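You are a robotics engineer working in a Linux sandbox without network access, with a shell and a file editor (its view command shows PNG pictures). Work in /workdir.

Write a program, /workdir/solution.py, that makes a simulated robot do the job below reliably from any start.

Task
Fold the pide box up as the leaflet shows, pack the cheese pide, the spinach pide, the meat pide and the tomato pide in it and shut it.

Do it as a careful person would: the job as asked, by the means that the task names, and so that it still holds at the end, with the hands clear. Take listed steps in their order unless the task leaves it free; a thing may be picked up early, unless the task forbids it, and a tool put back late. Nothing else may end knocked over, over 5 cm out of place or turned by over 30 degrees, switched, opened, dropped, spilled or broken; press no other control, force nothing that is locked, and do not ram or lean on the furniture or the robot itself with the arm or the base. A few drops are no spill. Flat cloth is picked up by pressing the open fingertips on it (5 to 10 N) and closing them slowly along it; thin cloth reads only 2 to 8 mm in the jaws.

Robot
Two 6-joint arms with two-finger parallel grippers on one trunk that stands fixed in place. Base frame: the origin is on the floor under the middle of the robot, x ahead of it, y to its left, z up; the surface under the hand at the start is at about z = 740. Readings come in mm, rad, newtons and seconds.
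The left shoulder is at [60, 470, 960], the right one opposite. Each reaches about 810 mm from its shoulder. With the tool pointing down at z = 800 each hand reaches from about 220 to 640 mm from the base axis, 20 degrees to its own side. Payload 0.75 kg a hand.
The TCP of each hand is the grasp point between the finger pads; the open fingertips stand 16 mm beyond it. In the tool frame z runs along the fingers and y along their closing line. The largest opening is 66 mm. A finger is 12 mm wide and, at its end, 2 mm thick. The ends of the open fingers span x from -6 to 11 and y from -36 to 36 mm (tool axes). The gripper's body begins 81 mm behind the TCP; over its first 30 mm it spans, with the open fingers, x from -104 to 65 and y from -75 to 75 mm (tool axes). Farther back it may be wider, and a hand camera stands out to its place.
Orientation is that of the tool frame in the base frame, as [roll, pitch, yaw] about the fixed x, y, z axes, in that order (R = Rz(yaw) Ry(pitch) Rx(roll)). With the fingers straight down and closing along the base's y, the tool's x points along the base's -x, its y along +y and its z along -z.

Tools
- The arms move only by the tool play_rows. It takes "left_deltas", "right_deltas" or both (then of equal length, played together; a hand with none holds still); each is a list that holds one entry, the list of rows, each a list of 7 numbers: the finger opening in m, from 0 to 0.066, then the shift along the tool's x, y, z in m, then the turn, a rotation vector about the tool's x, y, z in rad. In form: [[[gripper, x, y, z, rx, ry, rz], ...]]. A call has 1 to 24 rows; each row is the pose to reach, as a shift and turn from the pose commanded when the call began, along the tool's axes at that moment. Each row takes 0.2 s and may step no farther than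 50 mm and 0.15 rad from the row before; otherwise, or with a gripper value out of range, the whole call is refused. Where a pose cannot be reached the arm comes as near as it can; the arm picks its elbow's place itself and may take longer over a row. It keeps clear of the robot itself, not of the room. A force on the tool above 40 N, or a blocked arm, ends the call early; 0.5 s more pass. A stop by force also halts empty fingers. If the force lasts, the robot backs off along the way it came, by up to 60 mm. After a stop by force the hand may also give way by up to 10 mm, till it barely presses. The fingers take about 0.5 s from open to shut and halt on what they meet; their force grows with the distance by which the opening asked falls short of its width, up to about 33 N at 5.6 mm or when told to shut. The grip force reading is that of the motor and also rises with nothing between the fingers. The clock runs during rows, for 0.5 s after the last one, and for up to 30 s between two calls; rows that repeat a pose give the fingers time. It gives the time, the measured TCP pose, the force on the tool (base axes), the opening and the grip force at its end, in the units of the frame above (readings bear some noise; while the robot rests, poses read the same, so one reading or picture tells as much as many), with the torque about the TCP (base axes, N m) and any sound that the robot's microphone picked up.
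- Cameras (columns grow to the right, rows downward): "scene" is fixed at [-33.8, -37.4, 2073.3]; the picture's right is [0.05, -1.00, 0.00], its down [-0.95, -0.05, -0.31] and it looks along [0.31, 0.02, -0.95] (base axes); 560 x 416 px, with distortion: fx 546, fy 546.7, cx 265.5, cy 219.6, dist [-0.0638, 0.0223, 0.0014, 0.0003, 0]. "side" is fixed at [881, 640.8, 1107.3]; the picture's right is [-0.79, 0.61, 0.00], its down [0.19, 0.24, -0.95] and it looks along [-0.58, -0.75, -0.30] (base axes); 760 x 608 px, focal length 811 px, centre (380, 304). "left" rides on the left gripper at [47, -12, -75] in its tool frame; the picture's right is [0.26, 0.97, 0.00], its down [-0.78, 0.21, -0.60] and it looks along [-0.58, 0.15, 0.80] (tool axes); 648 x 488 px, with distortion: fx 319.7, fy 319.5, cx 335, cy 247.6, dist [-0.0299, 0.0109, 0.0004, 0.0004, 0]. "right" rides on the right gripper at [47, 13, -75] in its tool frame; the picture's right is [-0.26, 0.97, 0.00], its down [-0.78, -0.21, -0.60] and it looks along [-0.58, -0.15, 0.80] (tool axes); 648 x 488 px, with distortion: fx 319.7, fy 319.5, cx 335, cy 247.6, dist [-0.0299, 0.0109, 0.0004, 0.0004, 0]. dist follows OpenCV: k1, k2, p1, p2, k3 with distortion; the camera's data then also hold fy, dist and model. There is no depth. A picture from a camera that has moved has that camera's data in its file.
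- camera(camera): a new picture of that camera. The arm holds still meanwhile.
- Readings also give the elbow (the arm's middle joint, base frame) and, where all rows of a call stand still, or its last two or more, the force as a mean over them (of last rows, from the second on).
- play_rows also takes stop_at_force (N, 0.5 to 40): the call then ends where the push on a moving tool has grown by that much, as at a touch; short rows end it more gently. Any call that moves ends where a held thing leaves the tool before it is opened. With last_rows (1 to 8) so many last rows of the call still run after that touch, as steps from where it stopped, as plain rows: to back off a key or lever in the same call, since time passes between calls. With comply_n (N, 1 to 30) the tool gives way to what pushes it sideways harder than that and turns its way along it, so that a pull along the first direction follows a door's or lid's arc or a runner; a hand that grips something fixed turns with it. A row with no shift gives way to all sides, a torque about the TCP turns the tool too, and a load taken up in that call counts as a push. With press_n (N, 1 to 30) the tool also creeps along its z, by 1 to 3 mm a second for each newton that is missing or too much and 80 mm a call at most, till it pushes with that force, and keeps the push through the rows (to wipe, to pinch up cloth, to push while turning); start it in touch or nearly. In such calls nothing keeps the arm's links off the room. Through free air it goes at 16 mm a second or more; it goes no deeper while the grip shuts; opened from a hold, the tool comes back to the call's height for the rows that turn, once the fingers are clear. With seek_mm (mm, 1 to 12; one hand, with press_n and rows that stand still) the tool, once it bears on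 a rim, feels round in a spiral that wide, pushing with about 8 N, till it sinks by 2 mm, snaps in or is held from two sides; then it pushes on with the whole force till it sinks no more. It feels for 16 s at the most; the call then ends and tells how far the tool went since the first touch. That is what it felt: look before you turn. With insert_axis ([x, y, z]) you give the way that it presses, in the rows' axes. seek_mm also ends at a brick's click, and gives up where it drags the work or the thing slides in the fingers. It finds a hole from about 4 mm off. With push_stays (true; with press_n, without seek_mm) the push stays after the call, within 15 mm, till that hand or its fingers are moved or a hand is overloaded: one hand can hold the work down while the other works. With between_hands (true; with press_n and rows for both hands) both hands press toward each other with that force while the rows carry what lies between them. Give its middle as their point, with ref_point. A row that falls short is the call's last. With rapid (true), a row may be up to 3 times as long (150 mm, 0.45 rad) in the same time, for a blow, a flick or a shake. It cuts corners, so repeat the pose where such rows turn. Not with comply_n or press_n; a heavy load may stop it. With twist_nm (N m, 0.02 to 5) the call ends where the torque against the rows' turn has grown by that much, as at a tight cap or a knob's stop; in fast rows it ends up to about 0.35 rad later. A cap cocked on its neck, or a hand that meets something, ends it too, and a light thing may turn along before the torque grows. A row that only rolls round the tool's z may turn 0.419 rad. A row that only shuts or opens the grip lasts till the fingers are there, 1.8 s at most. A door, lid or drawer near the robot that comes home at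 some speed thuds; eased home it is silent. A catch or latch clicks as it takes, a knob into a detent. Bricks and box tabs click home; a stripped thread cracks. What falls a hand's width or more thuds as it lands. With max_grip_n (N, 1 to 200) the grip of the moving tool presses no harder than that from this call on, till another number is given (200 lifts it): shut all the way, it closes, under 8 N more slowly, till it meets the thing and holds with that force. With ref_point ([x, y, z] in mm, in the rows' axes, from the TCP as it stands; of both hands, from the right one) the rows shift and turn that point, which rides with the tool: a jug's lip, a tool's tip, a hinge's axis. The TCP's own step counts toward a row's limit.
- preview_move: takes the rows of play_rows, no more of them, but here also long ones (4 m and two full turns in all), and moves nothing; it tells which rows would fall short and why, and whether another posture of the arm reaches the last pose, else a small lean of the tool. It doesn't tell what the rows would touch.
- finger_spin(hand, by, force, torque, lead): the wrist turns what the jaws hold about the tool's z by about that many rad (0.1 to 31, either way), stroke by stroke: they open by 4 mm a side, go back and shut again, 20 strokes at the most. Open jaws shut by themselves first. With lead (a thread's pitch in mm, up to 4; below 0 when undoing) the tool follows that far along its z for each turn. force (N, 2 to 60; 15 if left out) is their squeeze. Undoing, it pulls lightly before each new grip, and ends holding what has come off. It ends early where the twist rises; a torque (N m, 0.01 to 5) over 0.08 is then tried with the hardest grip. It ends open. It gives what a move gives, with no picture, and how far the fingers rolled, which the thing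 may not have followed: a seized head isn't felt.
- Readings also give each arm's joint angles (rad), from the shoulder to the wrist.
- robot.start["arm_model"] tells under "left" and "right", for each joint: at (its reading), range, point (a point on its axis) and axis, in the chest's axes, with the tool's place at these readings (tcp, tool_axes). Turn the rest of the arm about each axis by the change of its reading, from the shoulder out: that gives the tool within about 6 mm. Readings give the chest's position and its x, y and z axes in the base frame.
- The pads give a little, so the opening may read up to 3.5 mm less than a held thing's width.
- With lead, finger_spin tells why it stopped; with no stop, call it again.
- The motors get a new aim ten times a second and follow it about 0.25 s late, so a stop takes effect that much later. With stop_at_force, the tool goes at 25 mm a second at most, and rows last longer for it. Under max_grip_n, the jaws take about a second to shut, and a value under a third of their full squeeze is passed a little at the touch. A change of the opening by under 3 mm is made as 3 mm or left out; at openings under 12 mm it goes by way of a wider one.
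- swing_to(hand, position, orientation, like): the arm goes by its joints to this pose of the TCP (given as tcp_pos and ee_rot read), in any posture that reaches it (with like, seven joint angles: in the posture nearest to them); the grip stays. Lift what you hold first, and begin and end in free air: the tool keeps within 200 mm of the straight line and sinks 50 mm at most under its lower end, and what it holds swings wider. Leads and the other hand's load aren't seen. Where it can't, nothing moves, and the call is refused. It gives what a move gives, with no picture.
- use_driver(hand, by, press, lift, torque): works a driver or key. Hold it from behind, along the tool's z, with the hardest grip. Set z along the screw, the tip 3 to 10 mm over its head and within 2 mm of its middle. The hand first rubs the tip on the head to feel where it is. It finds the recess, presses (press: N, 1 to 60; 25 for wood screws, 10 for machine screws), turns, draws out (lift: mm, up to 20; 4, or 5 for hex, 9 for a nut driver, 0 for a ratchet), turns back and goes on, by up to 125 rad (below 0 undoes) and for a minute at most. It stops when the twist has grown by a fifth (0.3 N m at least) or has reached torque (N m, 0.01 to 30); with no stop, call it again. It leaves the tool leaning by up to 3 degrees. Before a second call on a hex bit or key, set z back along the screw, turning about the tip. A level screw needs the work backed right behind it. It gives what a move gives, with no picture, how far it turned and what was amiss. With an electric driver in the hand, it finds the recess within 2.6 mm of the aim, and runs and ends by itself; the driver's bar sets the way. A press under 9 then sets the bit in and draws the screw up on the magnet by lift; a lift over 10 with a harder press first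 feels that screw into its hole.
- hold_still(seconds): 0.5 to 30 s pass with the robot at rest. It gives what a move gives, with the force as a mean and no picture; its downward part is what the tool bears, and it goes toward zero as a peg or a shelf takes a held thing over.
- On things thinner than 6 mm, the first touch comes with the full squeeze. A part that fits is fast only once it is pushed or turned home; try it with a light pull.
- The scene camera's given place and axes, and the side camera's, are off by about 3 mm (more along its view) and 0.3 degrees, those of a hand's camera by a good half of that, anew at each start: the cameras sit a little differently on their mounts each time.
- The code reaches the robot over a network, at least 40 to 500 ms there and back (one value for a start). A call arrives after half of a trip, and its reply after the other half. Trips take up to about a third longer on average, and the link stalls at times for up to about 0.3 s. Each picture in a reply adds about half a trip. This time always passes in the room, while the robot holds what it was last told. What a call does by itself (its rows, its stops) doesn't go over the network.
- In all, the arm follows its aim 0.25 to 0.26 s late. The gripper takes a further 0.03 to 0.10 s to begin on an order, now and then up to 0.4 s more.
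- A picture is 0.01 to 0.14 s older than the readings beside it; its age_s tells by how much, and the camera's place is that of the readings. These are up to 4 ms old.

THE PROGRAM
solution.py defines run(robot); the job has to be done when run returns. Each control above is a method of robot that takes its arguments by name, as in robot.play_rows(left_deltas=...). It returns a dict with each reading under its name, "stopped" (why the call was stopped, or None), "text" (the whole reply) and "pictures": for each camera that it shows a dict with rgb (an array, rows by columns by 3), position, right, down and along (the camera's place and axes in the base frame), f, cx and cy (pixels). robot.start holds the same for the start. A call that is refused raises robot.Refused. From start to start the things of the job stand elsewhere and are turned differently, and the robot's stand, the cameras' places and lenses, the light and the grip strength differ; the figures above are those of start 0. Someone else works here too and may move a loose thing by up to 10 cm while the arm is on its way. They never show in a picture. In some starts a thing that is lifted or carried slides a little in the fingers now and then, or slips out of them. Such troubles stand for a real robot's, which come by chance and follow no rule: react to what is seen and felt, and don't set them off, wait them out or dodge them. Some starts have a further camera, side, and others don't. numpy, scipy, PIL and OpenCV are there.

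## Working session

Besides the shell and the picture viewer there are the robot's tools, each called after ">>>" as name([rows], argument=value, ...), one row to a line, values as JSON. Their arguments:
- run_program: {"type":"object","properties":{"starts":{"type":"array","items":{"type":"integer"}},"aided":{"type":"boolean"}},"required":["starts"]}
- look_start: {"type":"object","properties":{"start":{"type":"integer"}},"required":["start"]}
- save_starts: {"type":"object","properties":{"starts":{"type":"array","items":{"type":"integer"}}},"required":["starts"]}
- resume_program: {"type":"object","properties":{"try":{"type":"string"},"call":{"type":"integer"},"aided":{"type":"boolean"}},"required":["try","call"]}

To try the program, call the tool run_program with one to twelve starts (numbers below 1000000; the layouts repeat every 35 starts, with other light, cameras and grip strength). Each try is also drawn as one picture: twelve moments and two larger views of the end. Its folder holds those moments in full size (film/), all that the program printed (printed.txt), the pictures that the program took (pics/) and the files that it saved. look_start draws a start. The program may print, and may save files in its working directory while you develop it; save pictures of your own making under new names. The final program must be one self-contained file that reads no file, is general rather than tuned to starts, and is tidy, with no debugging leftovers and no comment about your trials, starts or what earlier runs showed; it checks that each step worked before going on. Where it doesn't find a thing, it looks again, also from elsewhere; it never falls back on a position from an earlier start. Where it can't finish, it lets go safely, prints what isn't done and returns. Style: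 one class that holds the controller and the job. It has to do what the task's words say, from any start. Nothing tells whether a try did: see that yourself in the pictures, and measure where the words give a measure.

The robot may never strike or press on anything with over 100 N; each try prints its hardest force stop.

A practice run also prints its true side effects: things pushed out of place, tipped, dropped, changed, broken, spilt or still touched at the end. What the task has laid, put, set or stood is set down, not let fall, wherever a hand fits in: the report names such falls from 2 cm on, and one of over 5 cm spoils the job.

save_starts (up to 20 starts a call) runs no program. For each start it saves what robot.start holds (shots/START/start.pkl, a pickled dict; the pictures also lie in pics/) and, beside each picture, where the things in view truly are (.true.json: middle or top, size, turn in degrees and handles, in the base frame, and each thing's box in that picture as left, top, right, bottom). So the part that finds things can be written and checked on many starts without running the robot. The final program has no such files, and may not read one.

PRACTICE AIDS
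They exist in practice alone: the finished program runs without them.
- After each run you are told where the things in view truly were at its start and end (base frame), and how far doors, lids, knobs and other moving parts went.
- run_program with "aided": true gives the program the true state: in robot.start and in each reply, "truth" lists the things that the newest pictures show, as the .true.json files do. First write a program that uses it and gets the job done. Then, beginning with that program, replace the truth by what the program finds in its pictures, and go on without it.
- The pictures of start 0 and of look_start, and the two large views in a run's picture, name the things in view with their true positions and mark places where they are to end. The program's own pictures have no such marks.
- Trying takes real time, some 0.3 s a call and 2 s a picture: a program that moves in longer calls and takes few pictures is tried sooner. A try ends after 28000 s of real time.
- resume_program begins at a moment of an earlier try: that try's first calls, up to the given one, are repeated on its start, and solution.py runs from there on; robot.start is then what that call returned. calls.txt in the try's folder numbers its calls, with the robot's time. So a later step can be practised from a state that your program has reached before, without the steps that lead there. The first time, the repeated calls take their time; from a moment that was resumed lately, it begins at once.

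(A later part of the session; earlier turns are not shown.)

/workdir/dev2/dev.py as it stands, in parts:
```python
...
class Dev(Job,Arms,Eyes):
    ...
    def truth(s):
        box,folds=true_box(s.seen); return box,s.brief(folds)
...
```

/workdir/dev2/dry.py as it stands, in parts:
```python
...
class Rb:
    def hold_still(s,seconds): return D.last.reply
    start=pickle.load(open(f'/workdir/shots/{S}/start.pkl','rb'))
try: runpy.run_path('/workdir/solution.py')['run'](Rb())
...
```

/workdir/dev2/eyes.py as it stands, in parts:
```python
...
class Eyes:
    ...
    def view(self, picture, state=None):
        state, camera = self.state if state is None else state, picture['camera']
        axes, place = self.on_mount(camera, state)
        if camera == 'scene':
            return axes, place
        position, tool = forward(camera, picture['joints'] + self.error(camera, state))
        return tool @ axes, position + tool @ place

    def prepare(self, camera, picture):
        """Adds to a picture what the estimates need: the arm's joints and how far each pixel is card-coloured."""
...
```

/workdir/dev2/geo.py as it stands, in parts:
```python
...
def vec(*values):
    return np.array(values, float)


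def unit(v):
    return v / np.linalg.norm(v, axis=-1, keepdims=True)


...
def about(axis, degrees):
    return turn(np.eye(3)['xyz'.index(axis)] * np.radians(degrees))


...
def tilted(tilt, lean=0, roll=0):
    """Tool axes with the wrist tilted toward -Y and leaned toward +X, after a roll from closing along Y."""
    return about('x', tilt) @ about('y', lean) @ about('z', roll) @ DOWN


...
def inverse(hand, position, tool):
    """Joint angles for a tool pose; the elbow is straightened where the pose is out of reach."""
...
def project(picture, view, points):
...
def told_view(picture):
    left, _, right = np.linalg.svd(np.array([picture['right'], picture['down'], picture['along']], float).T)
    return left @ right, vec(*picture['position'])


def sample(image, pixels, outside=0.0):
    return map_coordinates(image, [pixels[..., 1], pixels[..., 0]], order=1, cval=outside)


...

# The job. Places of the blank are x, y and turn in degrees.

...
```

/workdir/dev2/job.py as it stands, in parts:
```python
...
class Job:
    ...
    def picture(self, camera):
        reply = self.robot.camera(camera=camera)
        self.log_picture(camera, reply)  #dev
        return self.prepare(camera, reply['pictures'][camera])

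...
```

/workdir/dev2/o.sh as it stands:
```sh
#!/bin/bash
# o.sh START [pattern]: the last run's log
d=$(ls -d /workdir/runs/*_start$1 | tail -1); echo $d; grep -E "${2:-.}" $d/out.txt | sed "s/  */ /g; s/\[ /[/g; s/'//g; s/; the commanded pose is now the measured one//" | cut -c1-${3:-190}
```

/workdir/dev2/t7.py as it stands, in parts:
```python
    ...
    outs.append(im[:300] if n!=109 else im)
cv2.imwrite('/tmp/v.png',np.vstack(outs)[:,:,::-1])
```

```bash
cd /workdir/dev2; ./o.sh 25 . 220 | tail -42
```

```text
/workdir/runs/054_start25
[249 486s] see left ok 94/18 tip [-1.5 297.3 221.2] moved [-1.9 0.1 1. ] box [334.7 -19. 0.9] err [1.6 -5.1 -1.2] FW88 WT87 IW90 BW40 FLAP17 nbe90 nw85 fbe86 fw83 | true FW90 WT79 IW100 BW41 FLAP-3 fbe85
[251 490s] has flap left tip [0.7 259.9 153.5] err [0.7 -0.5 0.2] rot [-0.2 0. 0.1] F [1.3 -1.5 -0.2] gap 2.1
[252 494s] flap peak left tip [0.5 258.1 114.7] err [0.5 0.7 0.2] rot [0.2 0.2 0.2] F [-5.5 7.2 3.7] gap 2.1
[253 494s] peek left [333. -13.9 2. ] FW90 WT79 IW100 BW28 FLAP110 
[256 498s] see left ok 102/0 tip [-1.9 241.5 235.6] moved [-3.9 -2. -0.1] box [335.4 -17.1 0.1] err [2.4 -3.3 -1.9] FW88 WT87 IW90 BW34 LID2 FLAP65 nbe90 nw85 fbe86 fw83 | true FW90 WT79 IW100 BW38 FLAP58 fbe84
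[258 501s] see right ok 80/0 tip [-2.1 -3.6 93.2] moved [0.1 -0.8 0.6] box [336. -16. 0.5] err [3.1 -1.8 -1.5] FW88 WT87 IW90 BW35 LID2 FLAP65 nbe91 nw85 fbe86 fw83 | true FW90 WT79 IW100 BW38 FLAP58 fbe84
[258 501s] MARK folded flap 258
[261 508s] on wall right tip [-1.5 -82.6 51.6] err [-1.4 -0.6 -0.4] rot [0. -0. 0.5] F [-3.5 -4.3 15.3] gap 0.0
[264 519s] lid 98 left tip [0.4 79.2 120.1] err [0.1 -0.9 1.2] rot [-0.1 0.1 0.3] F [-1.4 -0.6 0.4] gap 59.8
[265 519s] peek scene [333. -13.4 2.1] FW91 WT79 IW100 BW90 LID6 nbe90 fbe90 fw83 
[266 521s] lid 125 left tip [1.1 58.9 93.6] err [1. -1.3 2.3] rot [-0.4 -0.1 0.2] F [-0.9 3.2 1.5] gap 60.0
[267 521s] peek scene [333.1 -13.3 2. ] FW91 WT79 IW100 BW91 LID32 nbe90 fbe90 fw83 
[268 523s] lid 142 left tip [0.9 47.8 83. ] err [0.7 -2.7 2.4] rot [-0.5 -0.1 0.4] F [-2. 3.2 3.6] gap 57.3
[269 523s] peek scene [333.4 -13.3 2.2] FW91 WT79 IW100 BW90 LID50 FLAP57 nbe90 fbe90 
[270 525s] lid 158 left tip [1.1 41.2 71.6] err [1. -1.7 2.2] rot [-0.5 -0.2 0.1] F [-0.3 1.2 3.9] gap 54.5
[271 525s] peek scene [333.2 -13.2 2.2] FW91 WT79 IW100 BW90 LID66 FLAP57 nbe90 fbe90 
[271 525s] MARK lid down 271
[273 532s] flap pushed right tip [2.4 -65.9 86.5] err [2.3 -0. -0. ] rot [-0.1 -0. -0.1] F [-0.1 -4.4 -0.9] gap 0.0
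[274 532s] peek scene [333.4 -12.9 2.4] FW90 WT79 IW100 BW90 LID69 FLAP115 nbe90 fbe90 
[275 535s] flap in right tip [-0.5 -71.7 53.4] err [-0.4 2.7 2.4] rot [0.3 0.4 0.1] F [-0.3 -2.7 1.1] gap 0.0
[275 535s] flap in left tip [1.2 38.9 62.2] err [1.1 -1.2 3.3] rot [-0.5 -0. 0.3] F [-0.5 1.5 8. ] gap 55.7
[276 535s] peek scene [333.5 -13.2 2.3] FW90 WT79 IW100 BW90 LID77 FLAP109 nbe90 fbe90 
[278 538s] peek scene [333.5 -13.7 2.3] FW90 WT79 IW100 BW90 LID79 FLAP96 nbe90 fbe90 
[279 541s] pressed right tip [-3.4 -68.1 44.9] err [-3.2 -3.9 -7. ] rot [-0.9 0.6 0.5] F [-0.6 1.2 6.2] gap 0.0
[280 541s] peek scene [331.3 -16.7 1.6] FW90 WT79 IW100 BW90 LID92 FLAP88 nbe91 fbe91 
[284 556s] peek scene [332.1 -25.3 1.3] FW90 WT79 IW100 BW89 LID94 FLAP86 nbe90 fbe90 
[286 567s] peek scene [332.1 -25.3 1.3] FW90 WT79 IW100 BW89 LID94 FLAP86 nbe90 fbe90 
[286 567s] MARK shut 286
[286 567s] MARK end 286
```

View /workdir/runs/054_start25/film.png

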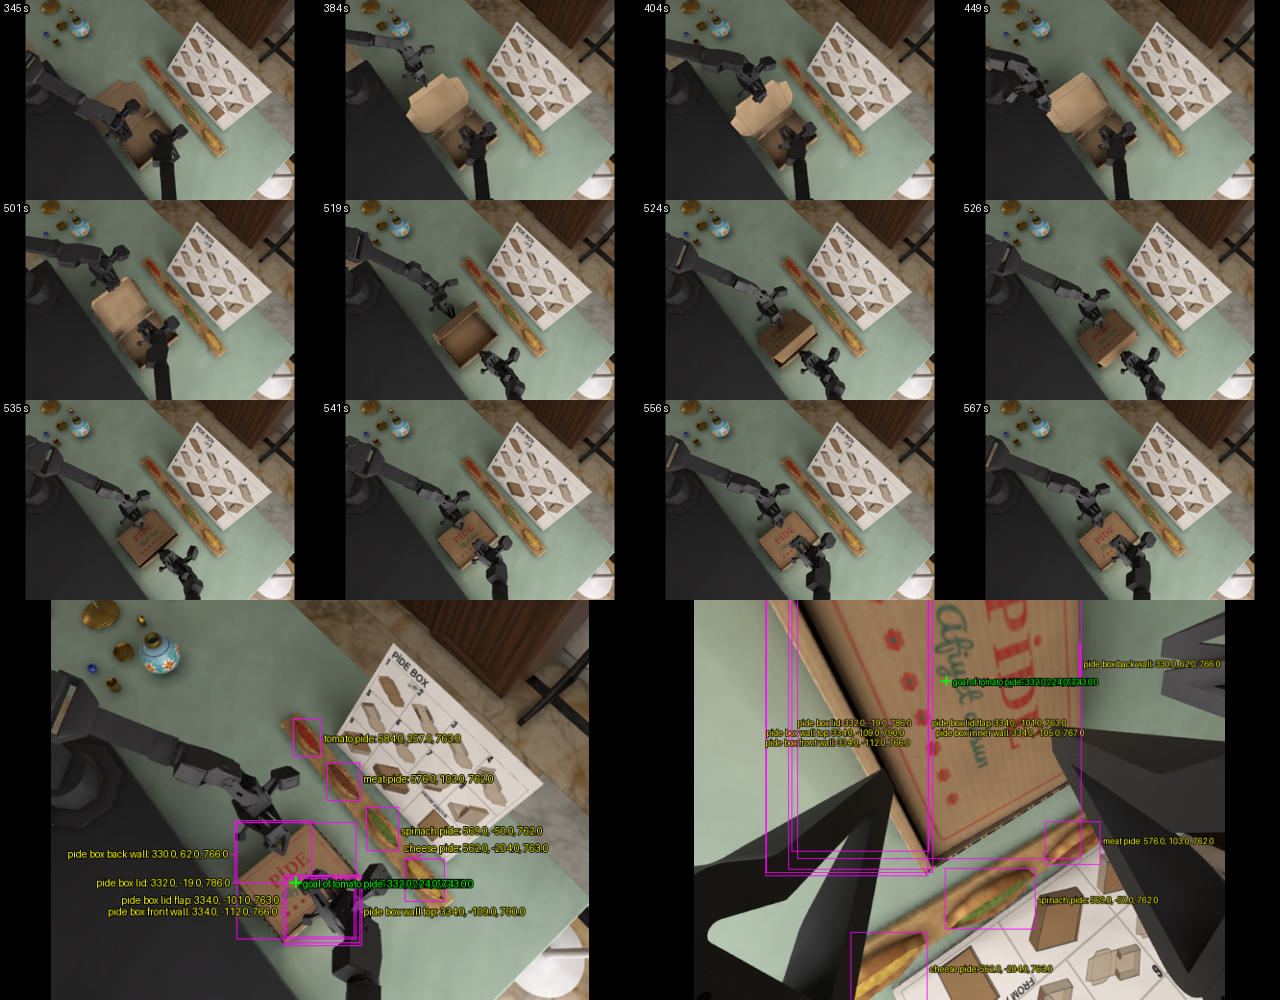

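```bash
cd /workdir; python - <<'EOF'
import json,glob
t=json.load(open(sorted(glob.glob('/workdir/shots/25/*scene*.true.json')+glob.glob('/workdir/shots/25/pics/*scene*.true.json'))[0]))
T=t if isinstance(t,list) else t.get('things',t)
for x in T:
    if 'pide box' not in x['name'] or 'inside' in x['name'] or x['name']=='pide box': print(x)
EOF
ls shots | wc -l; ls shots | tr '\n' ' '; cat dev/util.py | head -40
```

```text
{'name': 'pide box', 'centre': [354.0, -22.0, 741.0], 'size': [223.0, 173.0, 3.0], 'yaw': 13.0, 'tilt': 0, 'foot_top_z': [740.0, 743.0], 'box': [203, 228, 317, 352]}
{'name': 'cheese pide', 'centre': [562.0, -204.0, 763.0], 'size': [124.0, 42.0, 22.0], 'yaw': 90.0, 'tilt': 0, 'foot_top_z': [752.0, 774.0], 'box': [379, 283, 409, 312]}
{'name': 'pide box inside', 'top': [353.0, -21.0, 743.0], 'size': [196.0, 136.0], 'yaw': 13.0}
{'name': 'spinach pide', 'centre': [569.0, -50.0, 762.0], 'size': [124.0, 42.0, 21.0], 'yaw': 85.0, 'tilt': 0, 'foot_top_z': [752.0, 773.0], 'box': [328, 215, 361, 260]}
{'name': 'meat pide', 'centre': [576.0, 103.0, 762.0], 'size': [124.0, 42.0, 21.0], 'yaw': 89.0, 'tilt': 0, 'foot_top_z': [752.0, 773.0], 'box': [287, 169, 321, 208]}
{'name': 'tomato pide', 'centre': [584.0, 257.0, 763.0], 'size': [124.0, 42.0, 21.0], 'yaw': 84.0, 'tilt': 0, 'foot_top_z': [752.0, 773.0], 'box': [252, 123, 280, 162]}
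38
0 1 10 11 12 13 14 15 16 17 18 19 2 20 21 22 23 24 25 26 27 28 29 3 30 31 32 33 34 35 36 4 5 6 7 70 8 9 import numpy as np, json, pickle, cv2, glob, os
from scipy.spatial.transform import Rotation as Rot
np.set_printoptions(precision=2,suppress=True,linewidth=200)
def Rm(rpy): return Rot.from_euler('xyz',rpy).as_matrix()
def Rz(a): return Rot.from_euler('z',a,degrees=True).as_matrix()
def Ry(a): return Rot.from_euler('y',a,degrees=True).as_matrix()
def Rx(a): return Rot.from_euler('x',a,degrees=True).as_matrix()
def loadpic(path):
    c=json.load(open(path[:-4]+'.json')); c['rgb']=cv2.imread(path)[:,:,::-1].copy(); return c
def camRt(c):
    R=np.array([c['right'],c['down'],c['along']],float).T
    u,s,vt=np.linalg.svd(R); return u@vt,np.array(c['position'],float)
def proj(c,P,Rt=None):
    R,t=Rt if Rt is not None else camRt(c)
    Q=(np.asarray(P,float)-t)@R
    x=Q[...,0]/Q[...,2]; y=Q[...,1]/Q[...,2]
    d=c.get('dist'); 
    if d is not None:
        r2=x*x+y*y; k=1+d[0]*r2+d[1]*r2*r2
        x,y=x*k+2*d[2]*x*y+d[3]*(r2+2*x*x), y*k+d[2]*(r2+2*y*y)+2*d[3]*x*y
    return np.stack([c['f']*x+c['cx'],c.get('fy',c['f'])*y+c['cy']],-1)
def ray(c,uv,Rt=None):
    R,t=Rt if Rt is not None else camRt(c)
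    K=np.array([[c['f'],0,c['cx']],[0,c.get('fy',c['f']),c['cy']],[0,0,1]])
    n=cv2.undistortPoints(np.array(uv,float).reshape(-1,1,2),K,np.array(c.get('dist',[0]*5),float)).reshape(-1,2)
    return t,np.c_[n,np.ones(len(n))]@R.T
def onplane(c,uv,z,Rt=None):
    t,d=ray(c,uv,Rt); return t+d*((z-t[2])/d[:,2])[:,None]
def truth(s):
    T={}
    for f in glob.glob(f'/workdir/shots/{s}/pics/*.true.json'):
        for t in json.load(open(f))['things']: T[t['name']]=t
    return T
LOC={'right back ear':(135.5,110.5),'left back ear':(-135.5,110.5),'right lid wing':(125.5,219.7),'left lid wing':(-125.5,219.7),'back wall':(0,110.8),'lid':(0,216.3),'right side':(135.6,0),'left side':(-135.6,0),'front wall':(0,-110.6),'lid flap':(0,317.6),'left front ear':(-135.5,-112.4),'right front ear':(135.5,-112.4),'wall top':(0,-138.2),'inner wall':(0,-165)}
def boxpose(T):
    A=[(0,0)];B=[T['pide box']['centre'][:2]]
    for n,l in LOC.items():
        if 'pide box '+n in T: A.append(l);B.append(T['pide box '+n]['centre'][:2])
    A=np.array(A,float);B=np.array(B);a=A-A.mean(0);b=B-B.mean(0)
    yaw=np.degrees(np.arctan2((a[:,0]*b[:,1]-a[:,1]*b[:,0]).sum(),(a*b).sum())) if len(A)>2 else T['pide box']['yaw']
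```

```bash
cd /workdir/dev2; cat > t2.py <<'EOF'
import sys,pickle; sys.path.insert(0,'/workdir/dev'); import util; from geo import *
rows=[]
for S in range(0,35,2):
    p=pickle.load(open(f'/workdir/shots/{S}/start.pkl','rb'))['pictures']['scene']; T=util.truth(S)
    P=np.array([T[n+' pide']['centre'] for n in ('cheese','spinach','meat','tomato') if n+' pide' in T]); c=P.mean(0)
    g=np.stack(np.meshgrid(np.arange(-330,330,1.0),np.arange(-52,52,1.0)),-1); d=unit(P[-1]-P[0]); d[2]=0; n=np.cross(UP,d)
    W=c+g[...,:1]*d+g[...,1:]*n; W[...,2]=768
    u=project(p,told_view(p),W).astype(np.float32); im=cv2.remap(p['rgb'],u[...,0],u[...,1],cv2.INTER_LINEAR); cv2.putText(im,str(S),(2,14),0,.5,(255,255,255),1); rows.append(im)
cv2.imwrite('/tmp/v.png',np.hstack([np.vstack(rows[:9]),np.vstack(rows[9:])])[:,:,::-1])
EOF
python t2.py
```

```text
(no output)
```

View /tmp/v.png

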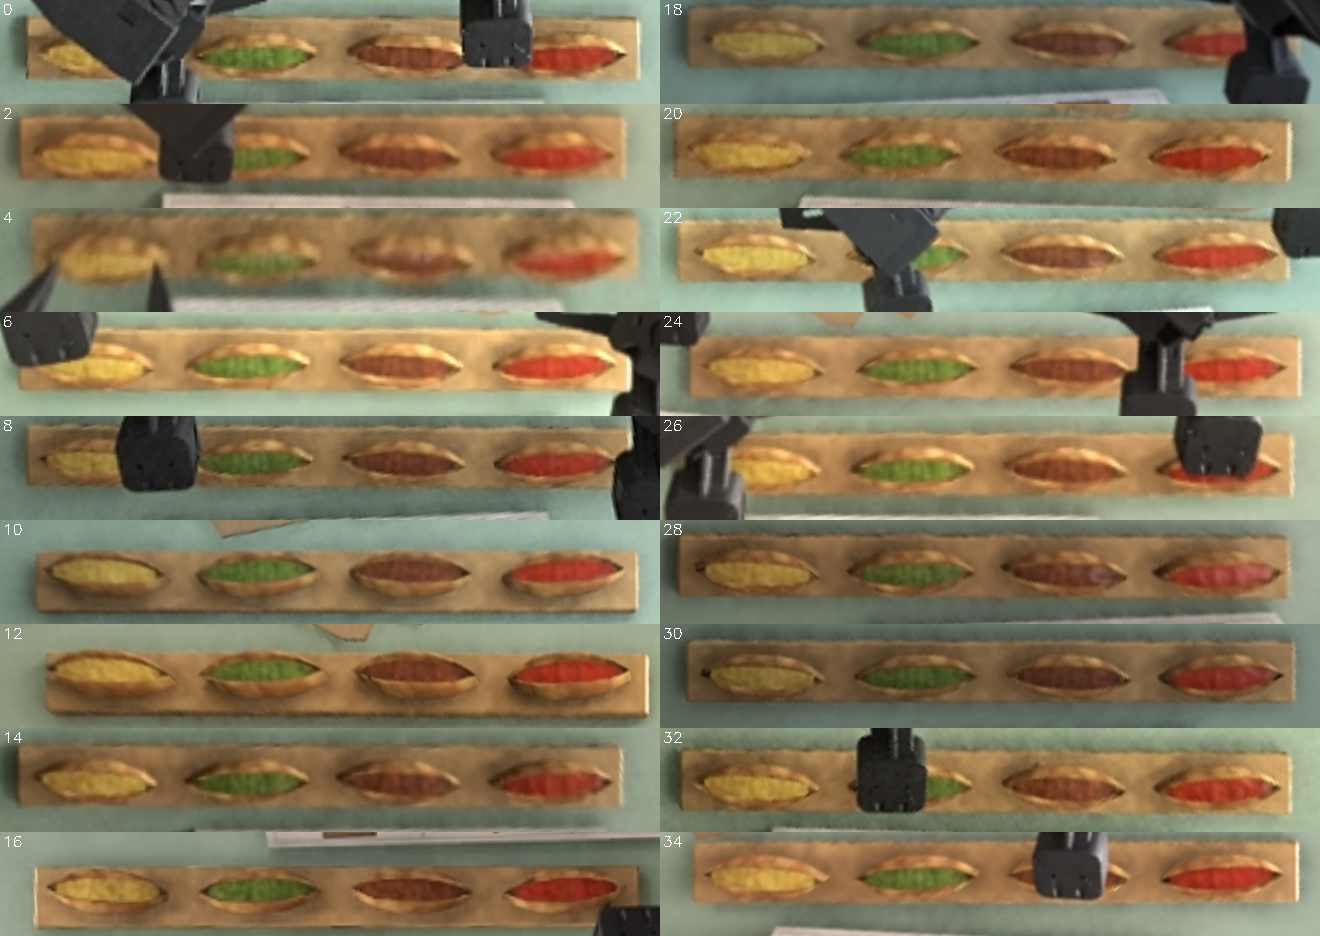

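```bash
cd /workdir/dev2; cat > t2.py <<'EOF'
import sys,pickle; sys.path.insert(0,'/workdir/dev'); import util; from geo import *
np.set_printoptions(precision=2,suppress=True,linewidth=200)
K=('cheese','spinach','meat','tomato'); tiles={k:[] for k in K}
for S in range(37):
    st=pickle.load(open(f'/workdir/shots/{S}/start.pkl','rb')); T=util.truth(S)
    for cam in ('left','right'):
        p=st['pictures'][cam]; v=told_view(p)
        for k in K:
            if k+' pide' not in T: continue
            c=vec(*T[k+' pide']['centre']); u=project(p,v,c); d=np.linalg.norm(c-v[1])
            if 70<u[0]<570 and 50<u[1]<230 and d<460 and (c-v[1])@v[0][:,2]>0:
                x,y=np.int32(u); im=cv2.copyMakeBorder(p['rgb'],60,60,100,100,0)[y+10:y+110,x:x+200].copy(); cv2.putText(im,f'{S}{cam[0]} {d:.0f}',(2,12),0,.4,(255,255,255),1); tiles[k].append(im)
print({k:len(v) for k,v in tiles.items()})
cv2.imwrite('/tmp/v.png',np.vstack([np.hstack((tiles[k]+[tiles[k][0]*0]*12)[i:i+6]) for k in K for i in (0,6)])[:,:,::-1])
EOF
python t2.py
```

```text
{'cheese': 3, 'spinach': 10, 'meat': 16, 'tomato': 4}
```

View /tmp/v.png

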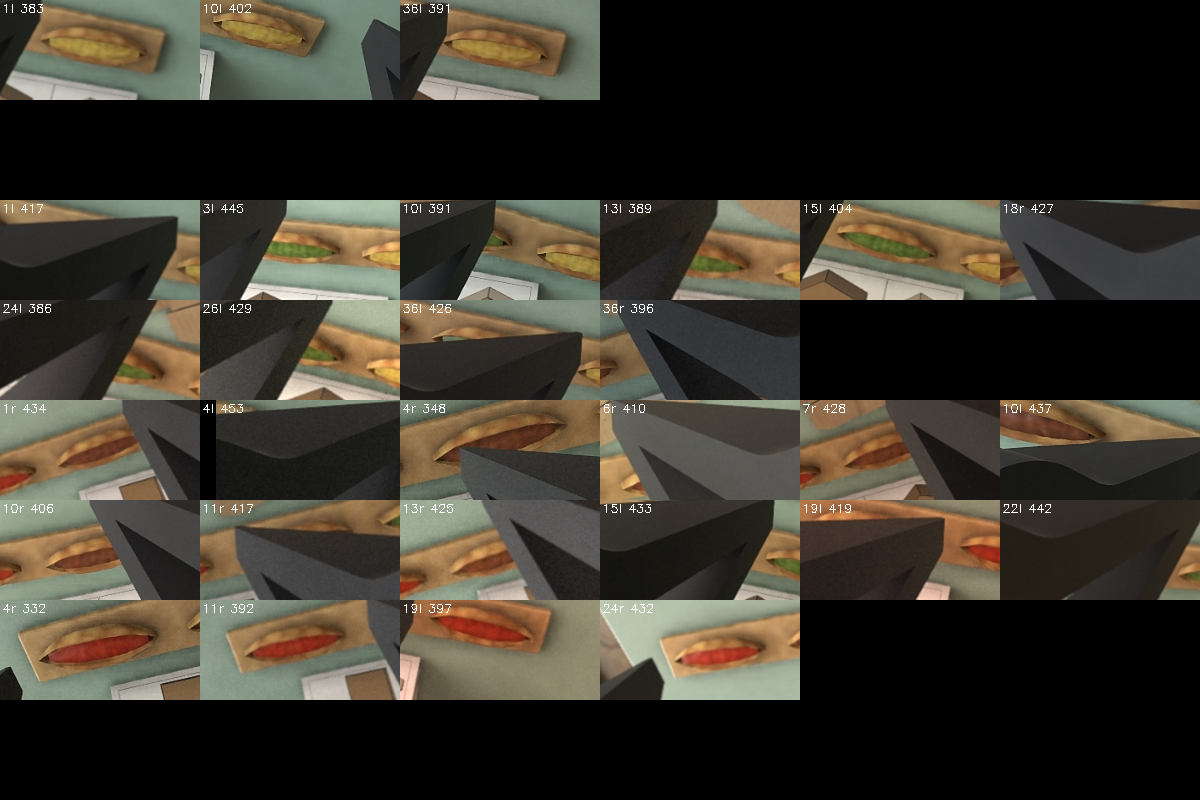

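```bash
cd /workdir/dev2; cat > t2.py <<'EOF'
import sys,pickle; sys.path.insert(0,'/workdir/dev'); import util; from geo import *
np.set_printoptions(precision=2,suppress=True,linewidth=200)
K=('cheese','spinach','meat','tomato'); D={k:[] for k in K}; M={k:[] for k in K}
g=np.stack(np.meshgrid(np.arange(-80,81,1.0),np.arange(-40,41,1.0)),-1)
x,y=g[20:61,10:151,0],g[20:61,10:151,1]
core=((x/44)**2+(y/7)**2<1); ring=((x/62)**2+(y/20.5)**2<1)&((x/58)**2+(y/13.5)**2>1)
guess={'cheese':(-.2,.3),'spinach':(-.7,.3),'meat':(.3,-.2),'tomato':(.9,-.2)}
for S in range(35):
    p=pickle.load(open(f'/workdir/shots/{S}/start.pkl','rb'))['pictures']['scene']; T=util.truth(S)
    for k in K:
        if k+' pide' not in T: continue
        t=T[k+' pide']; R=about('z',t['yaw']); W=vec(*t['centre'][:2],768)+g@R.T[:2]
        u=project(p,told_view(p),W).astype(np.float32); im=cv2.remap(p['rgb'],u[...,0],u[...,1],cv2.INTER_LINEAR).astype(np.float32)+8
        if (im.mean(2)<0.4*np.median(im)).mean()>.03 or (im[...,2]>im[...,0]*.9)[25:55,20:140].mean()>.03: continue
        L=np.log(im); F=np.stack([L[...,0]-L[...,1],L[...,1]-L[...,2],L.mean(2)],-1)
        ker=(core/core.sum()-ring/ring.sum()).astype(np.float32)
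        C=np.stack([cv2.matchTemplate(F[...,i].copy(),ker,cv2.TM_CCORR) for i in range(3)],-1)
        i,j=np.unravel_index((C[...,:2]@guess[k]).argmax(),C.shape[:2]); w=F[i:i+41,j:j+141]
        D[k].append(np.r_[C[i,j],w[ring].mean(0)[:2],w[core].std(0)[:2],j-10,i-20]); M[k].append(im[i:i+41,j:j+141]/im.mean()*110)
for k in K:
    d=np.array(D[k]); print(k,len(d),'\n mean',d.mean(0),'\n min ',d.min(0),'\n max ',d.max(0))
cv2.imwrite('/tmp/v.png',cv2.resize(np.vstack([np.mean(M[k],0) for k in K])[:,:,::-1],None,fx=4,fy=4))
EOF
python t2.py
```

```text
cheese 24 
 mean [-0.09  0.21  0.22  0.3   0.5   0.02  0.04  2.42 -0.38] 
 min  [ -0.11   0.17   0.1    0.22   0.41   0.01   0.02 -10.    -9.  ] 
 max  [-0.01  0.24  0.31  0.36  0.59  0.04  0.1  10.    8.  ]
spinach 32 
 mean [-0.41  0.26 -0.21  0.29  0.47  0.03  0.05  0.91  0.69] 
 min  [ -0.45   0.01  -0.3    0.21   0.38   0.02   0.03 -10.   -11.  ] 
 max  [-0.24  0.34  0.08  0.36  0.55  0.1   0.19 10.    6.  ]
meat 32 
 mean [ 0.22 -0.05 -0.4   0.31  0.45  0.03  0.05 -0.94  1.19] 
 min  [ -0.02  -0.27  -0.52   0.23   0.34   0.02   0.03 -10.    -8.  ] 
 max  [0.27 0.04 0.15 0.37 0.53 0.1  0.09 8.   8.  ]
tomato 20 
 mean [ 0.6  -0.09 -0.32  0.33  0.43  0.08  0.07 -1.4   0.65] 
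 min  [  0.12  -0.22  -0.47   0.25   0.28   0.05   0.04 -10.    -6.  ] 
 max  [ 0.73  0.04  0.18  0.39  0.5   0.16  0.11  9.   11.  ][ WARN:0@0.560] global loadsave.cpp:1063 imwrite_ Unsupported depth image for selected encoder is fallbacked to CV_8U.
```

```bash
cd /workdir/dev2; cat > t2.py <<'EOF'
import sys,pickle; sys.path.insert(0,'/workdir/dev'); import util; from probe import *
K=('cheese','spinach','meat','tomato'); out=[]
for S in range(35):
    T=util.truth(S)
    for k in K:
        if k+' pide' not in T: continue
        t=T[k+' pide']; c=vec(*t['centre']); yaw=(t['yaw']-90+90)%180-90
        def dist(tilt,lean):
            r=[]
            for h,s in (('left',-1),('right',1)):
                tool=about('z',yaw)@tilted(s*tilt,-lean,90)
                r.append(np.linalg.norm(c-tool[:,2]*(WRIST+8)-SHOULDER[h]))
            return min(r)
        out.append((dist(40,0),S,k,c[:2],yaw,dist(0,0),dist(40,10),dist(40,20),dist(45,30)))
out.sort(key=lambda o:-o[0])
for o in out[:14]+out[14::12]: print(f'{o[1]:3d} {o[2]:8s}',o[3],f'yaw {o[4]:3.0f} | t0 {o[5]:.0f} t40 {o[0]:.0f} +l10 {o[6]:.0f} +l20 {o[7]:.0f} t45l30 {o[8]:.0f}')
print(len(out))
for d in (560,570,583,590,595,600): print(d, inverse('left',SHOULDER['left']+vec(d,0,-WRIST),DOWN))
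EOF
python t2.py
```

```text
 29 meat     [621. -52.] yaw   7 | t0 700 t40 645 +l10 612 +l20 582 t45l30 554
  2 spinach  [637.  76.] yaw  -3 | t0 699 t40 641 +l10 608 +l20 579 t45l30 551
  2 meat     [634. -78.] yaw   1 | t0 695 t40 633 +l10 601 +l20 573 t45l30 545
 14 spinach  [625.  74.] yaw  -3 | t0 690 t40 631 +l10 598 +l20 569 t45l30 542
 21 spinach  [617. -51.] yaw   1 | t0 697 t40 629 +l10 598 +l20 571 t45l30 545
 30 meat     [616. -80.] yaw   6 | t0 679 t40 627 +l10 593 +l20 563 t45l30 535
 16 spinach  [632. -80.] yaw  -1 | t0 692 t40 626 +l10 595 +l20 567 t45l30 541
 16 meat     [630.  74.] yaw   3 | t0 694 t40 622 +l10 592 +l20 566 t45l30 540
 14 meat     [623. -80.] yaw   1 | t0 685 t40 622 +l10 590 +l20 562 t45l30 535
 32 meat     [583.  -1.] yaw   1 | t0 703 t40 622 +l10 594 +l20 570 t45l30 546
  6 meat     [612. -96.] yaw   6 | t0 667 t40 616 +l10 583 +l20 553 t45l30 524
 17 spinach  [574.  18.] yaw  -3 | t0 685 t40 612 +l10 582 +l20 556 t45l30 530
  3 meat     [566. -21.] yaw   6 | t0 677 t40 610 +l10 579 +l20 551 t45l30 525
 27 meat     [574.  -2.] yaw   4 | t0 695 t40 609 +l10 583 +l20 561 t45l30 539
  6 spinach  [600.  58.] yaw   2 | t0 679 t40 605 +l10 575 +l20 549 t45l30 524
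 21 meat     [ 623. -205.] yaw   5 | t0 622 t40 591 +l10 556 +l20 523 t45l30 493
 12 meat     [563. -83.] yaw   5 | t0 635 t40 575 +l10 543 +l20 514 t45l30 487
 32 spinach  [585. 153.] yaw  -3 | t0 613 t40 564 +l10 530 +l20 500 t45l30 471
 25 tomato   [584. 257.] yaw  -6 | t0 566 t40 545 +l10 510 +l20 476 t45l30 446
  3 spinach  [556. 132.] yaw   2 | t0 600 t40 534 +l10 502 +l20 475 t45l30 449
  9 cheese   [574. 198.] yaw   3 | t0 582 t40 527 +l10 494 +l20 464 t45l30 436
 23 tomato   [ 573. -256.] yaw  -1 | t0 556 t40 518 +l10 484 +l20 451 t45l30 422
 23 cheese   [557. 206.] yaw   5 | t0 563 t40 504 +l10 472 +l20 443 t45l30 415
  5 cheese   [537. 264.] yaw   3 | t0 520 t40 477 +l10 443 +l20 411 t45l30 383
 24 meat     [ 504. -207.] yaw  -3 | t0 516 t40 458 +l10 425 +l20 396 t45l30 369
140
560 [0.   0.99 0.98 0.   1.18 0.  ]
570 [0.   1.03 0.89 0.   1.22 0.  ]
583 [0.   1.1  0.75 0.   1.29 0.  ]
590 [0.   1.15 0.65 0.   1.34 0.  ]
595 [0.   1.19 0.58 0.   1.38 0.  ]
600 [0.   1.24 0.47 0.   1.43 0.  ]
```

View /tmp/v.png

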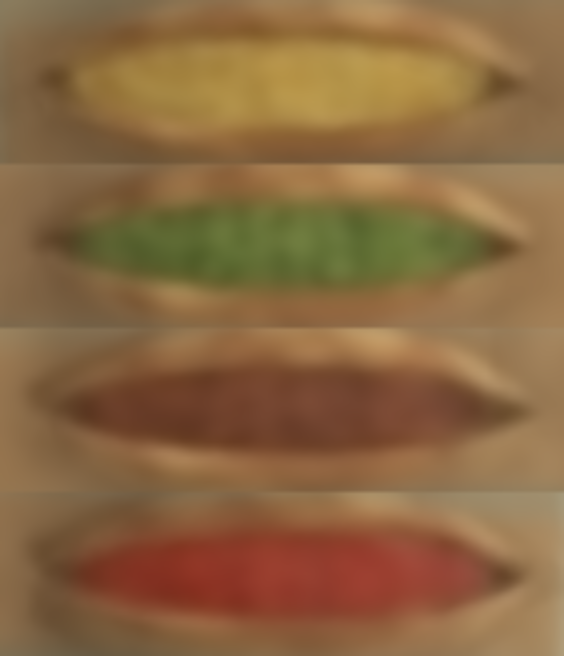

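```bash
cd /workdir/dev2; python - <<'EOF'
s=open('geo.py').read()
s=s.replace("""# The job. Places""","""# The pides, in the order of packing: by how much the filling is redder, less blue and lighter than the crust.

FILLINGS = {'cheese': vec(-0.09, 0.21, 0.06), 'spinach': vec(-0.41, 0.26, -0.06),
            'meat': vec(0.22, -0.05, -0.12), 'tomato': vec(0.58, -0.09, -0.1)}
CRUST = vec(0.31, 0.46)
FILLING_SIZE, PIDE_SIZE = vec(104, 23, 16), vec(124, 42, 22)
BOARD = 752.0


# The job. Places""")
open('geo.py','w').write(s)
s=open('eyes.py').read()
s+='''
    def match_filling(self, picture, kind, middle, half, cell, floor, yaws):
        """The misfit, place and turn of the spot in a rectangle that looks most like this pide lying on that floor."""
        margin, contrast = int(PIDE_SIZE[0] / 2 / cell) + 1, FILLINGS[kind]
        x, y = (np.arange(-int(size / cell) - margin, int(size / cell) + margin + 1) * cell for size in half)
        grid = np.stack(np.meshgrid(middle[0] + x, middle[1] + y, floor + FILLING_SIZE[2]), -1)[:, :, 0]
        pixels = project(picture, self.view(picture), grid)
        free = sample(np.float32(picture['light'] > 0), pixels) > 0.99
        red, green, blue = (np.log(sample(np.float32(picture['rgb'][..., i]), pixels) + 8) for i in range(3))
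        colour = np.stack([red - green, green - blue, (red + green + blue) / 10], -1)
        layers = np.float32(np.dstack([np.ones(free.shape), (colour ** 2).sum(2), colour]) * free[..., None])
        local = np.stack(np.meshgrid(*[np.arange(-margin, margin + 1) * cell] * 2), -1)
        best = (np.inf,)
        for yaw in yaws:
            along = local @ about('z', yaw)[:2, 1::-1]
            core, whole = (np.clip(0.5 + (1 - np.linalg.norm(along / (size[:2] / 2), axis=2)) * size[1] / 2 / cell, 0, 1)
                           for size in (FILLING_SIZE, PIDE_SIZE))
            means, spread, seen = [], 0, 1
            for part in (core, whole - core):
                sums = cv2.filter2D(layers, -1, part / part.sum())[margin:-margin, margin:-margin]
                mean = sums[..., 1:] / (sums[..., :1] + 1e-4)
                means.append(mean[..., 1:])
                spread, seen = spread + mean[..., 0] - (mean[..., 1:] ** 2).sum(2), np.minimum(seen, sums[..., 0])
            misses = {name: ((means[0] - means[1] - other) ** 2).sum(2) for name, other in FILLINGS.items()}
            misfit = ((misses[kind] + spread) / (contrast @ contrast) + (misses[kind] > np.min(list(misses.values()), 0))
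                      + 20 * (np.clip(np.abs(means[1][..., :2] - CRUST) - 0.12, 0, 1) ** 2).sum(2) + 4 * np.clip(0.8 - seen, 0, 1))
            row, column = np.unravel_index(misfit.argmin(), misfit.shape)
            best = min(best, (misfit[row, column], *grid[row + margin, column + margin, :2], yaw))
        return best[0], vec(*best[1:])

    def spot_pide(self, picture, kind, middle, half, floor):
        """Place and turn of a pide within a rectangle, or None if the picture does not show it there."""
        _, place = self.match_filling(picture, kind, middle, half, 3, floor, range(-90, 90, 10))
        misfit, place = self.match_filling(picture, kind, place, (8, 8), 1, floor, place[2] + np.arange(-7, 8))
        self.misfit = misfit  #dev
        return place if misfit < 0.6 else None
'''
open('eyes.py','w').write(s)
EOF
cat > t2.py <<'EOF'
import sys,pickle,time,os; sys.path.insert(0,'/workdir/dev'); import util; from dev import *
os.makedirs('/tmp/dry',exist_ok=True); os.chdir('/tmp/dry')
np.set_printoptions(precision=2,suppress=True,linewidth=200)
for S in range(35):
    class Rb: start=pickle.load(open(f'/workdir/shots/{S}/start.pkl','rb'))
    a=Dev(Rb()); p=a.prepare('scene',Rb.start['pictures']['scene']); T=util.truth(S); row=[]; t0=time.time()
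    for k in FILLINGS:
        _,pl=a.match_filling(p,k,(500,0),(260,480),3,BOARD,range(-90,90,10)); m,pl=a.match_filling(p,k,pl,(8,8),1,BOARD,pl[2]+np.arange(-7,8))
        t=T.get(k+' pide'); e=pl-vec(*t['centre'][:2],t['yaw']-90); e[2]=(e[2]+90)%180-90
        row.append(f'{m:.2f} {e[0]:4.0f}{e[1]:5.0f}{e[2]:4.0f}')
    print(f'{S:2d}',' | '.join(row))
print(time.time()-t0)
EOF
python t2.py
```

```text
 0 1.17 -308  -27 -74 | 0.19    5   -3   0 | 0.54    4    2   2 | 0.21    6   -2   1
 1 0.68    6  -25 -10 | 0.15    3    3   0 | 0.28    4    5   0 | 1.50    2  157   5
 2 0.34    1    6   0 | 1.64    4  159   5 | 0.34    2    7   0 | 0.19    1    8   1
 3 0.88    7  -36  -2 | 0.17    2   -3   0 | 0.47    2    0   1 | 1.47   -8  151   5
 4 0.66   -1  -24 -10 | 1.41    3   -6   0 | 0.52    2   -3   0 | 1.31    2   -5   0
 5 0.41   -2   -1  -1 | 0.15   -1    1   0 | 0.26   -2    3   0 | 0.18   -2    3  -1
 6 0.60    5  -18  -7 | 0.17    2    7   1 | 0.31    2   11   2 | 0.14    2    7   1
 7 0.95 -129 -415 -77 | 0.29   -5   -4   1 | 0.90   -7    2  -2 | 1.50   -7   -1  -4
 8 1.11 -196 -295  61 | 0.19   -5   -5   0 | 0.35   -5    5   1 | 0.13   -4    4   1
 9 0.82    2  -35 -14 | 0.14    3    8   0 | 0.29    3   11   1 | 0.85    8   -1 -10
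10 0.51   -1  -11   0 | 0.17   -1   -4   0 | 0.35   -1   -4   0 | 0.14   -1   -1   0
11 1.00 -169 -206  75 | 1.59   -4    3   0 | 0.97 -120  -70 -72 | 1.81   20  325   0
12 0.83   -5  -17   1 | 0.21   -5  -10   0 | 0.54   -3   -8  -1 | 0.18   -3   -7   0
13 0.65    4  -11   0 | 0.20    4   -4   1 | 0.51    4   -2   0 | 0.17    3   -1   0
14 0.54    3   -2  -1 | 0.25    3    3   1 | 0.46    4    5   0 | 0.23    4    8   1
15 0.93 -173 -456  81 | 0.23    6   -3   0 | 0.55    7   -1   0 | 0.23    6    2   0
16 0.52   -7    9  -1 | 0.16   -6    6   0 | 0.48   -6    6   0 | 0.16   -5    4   0
17 0.38    3    7   1 | 0.16    4    5   1 | 0.32    3    8   1 | 0.19    3    6   1
18 0.29  -10   -6   0 | 0.15   -9   -6   1 | 0.30   -9   -5   1 | 1.55   -9  147   6
19 0.43   -1   12  -1 | 0.17    1    9   0 | 0.39    0    9   1 | 0.82    0  -11   2
20 0.50   -3   16   1 | 0.18    0   13   0 | 0.50    1   16   1 | 0.19    2   12   0
21 0.50    1  -10  -1 | 0.20    1   -8   0 | 0.63    1   -2   1 | 0.19    1   -8   0
22 0.33   -5    8   1 | 1.60  -14  158   5 | 0.36   -5    8   1 | 0.14   -4    5   0
23 0.38  -10    1  -1 | 0.14  -11    3   0 | 0.88  -17   52  13 | 1.74  -24  200  35
24 0.34    5   -5  -1 | 0.15    5   -5   0 | 0.56    6   21  -2 | 0.40    3  -23   1
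25 1.12 -172  221 -23 | 0.14    7   -3   1 | 0.26    7   -2   1 | 0.13    5   -4   1
26 0.89   41 -708 -66 | 0.21    2    1   1 | 0.44    3    6   2 | 1.47    5  155   6
27 1.14 -268  -43 -85 | 0.17    6   -2   0 | 0.28    5    6   0 | 0.16    5    3   0
28 0.45    1   -3  -2 | 0.19    2    1   0 | 0.61    3   -1   0 | 1.35    5    0   1
29 0.48    6  -14  -5 | 0.15    3    1   1 | 0.31    3    8   2 | 0.35    2   23   5
30 0.45    1   -7   0 | 0.14    1   -3   1 | 0.32    2   -1   1 | 0.18    2    2   1
31 0.89   68 -816 -77 | 0.17    4   -9  -1 | 0.36    2    0   1 | 0.15    3   -3   0
32 0.55    8   -5  -1 | 1.66   10  149   4 | 0.65    8    0   0 | 0.21   10    3   1
33 0.95 -196 -395  87 | 0.22   -1   -5   1 | 0.51    0   -6   1 | 0.18   -1   -3   0
34 0.31   -6   -5   0 | 0.14   -6   -2   0 | 1.02 -115  196  74 | 0.14   -6    1   0
4.383517265319824
```

```bash
cd /workdir/dev2; cat > t3.py <<'EOF'
import sys,pickle; sys.path.insert(0,'/workdir/dev'); import util; from geo import *
np.set_printoptions(precision=2,suppress=True,linewidth=200)
rows=[];st=[]
for S in range(35):
    p=pickle.load(open(f'/workdir/shots/{S}/start.pkl','rb'))['pictures']['scene']; T=util.truth(S)
    P=np.array([T[n+' pide']['centre'] for n in FILLINGS]); c=P.mean(0)
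    g=np.stack(np.meshgrid(np.arange(-330,330,1.5),np.arange(-66,66,1.5)),-1); d=unit(P[-1]-P[0]); d[2]=0; n=np.cross(UP,d)
    W=c+g[...,:1]*d+g[...,1:]*n; W[...,2]=768
    u=project(p,told_view(p),W).astype(np.float32); im=cv2.remap(p['rgb'],u[...,0],u[...,1],cv2.INTER_LINEAR)
    L=np.log(im+8.); F=np.stack([L[...,0]-L[...,1],L[...,1]-L[...,2]],-1); lit=im.mean(2)>0.55*np.median(im)
    crust=np.median(F[lit&(np.abs(g[...,1])<30)&(F[...,0]>.12)],0); tab=np.median(F[lit&(np.abs(g[...,1])>45)&(F[...,0]<crust[0]-.25)],0)
    st.append(np.r_[crust,tab,crust-tab])
    F=F-tab+(-.1,.06); hue=np.degrees(np.arctan2(F[...,1],F[...,0])); sat=np.linalg.norm(F,axis=2)
    H=cv2.applyColorMap(np.uint8(np.clip((hue-10)*2.6,0,255)),cv2.COLORMAP_TURBO); H[sat<.25]=128
    if S in (3,4,7,11,12,21,28,29,10): cv2.putText(H,str(S),(2,14),0,.5,(255,255,255),1); rows.append(np.hstack([im[:,:,::-1],H,np.uint8(np.clip(sat*250,0,255))[...,None].repeat(3,2)]))
st=np.array(st); print(st.mean(0),st.std(0),st.min(0),st.max(0),sep='\n')
cv2.imwrite('/tmp/v.png',np.vstack(rows))
EOF
python t3.py
```

```text
[ 0.26  0.41 -0.1   0.13  0.36  0.27]
[0.03 0.04 0.04 0.04 0.01 0.02]
[ 0.17  0.3  -0.21  0.04  0.31  0.2 ]
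[ 0.32  0.5  -0.04  0.2   0.38  0.29]
```

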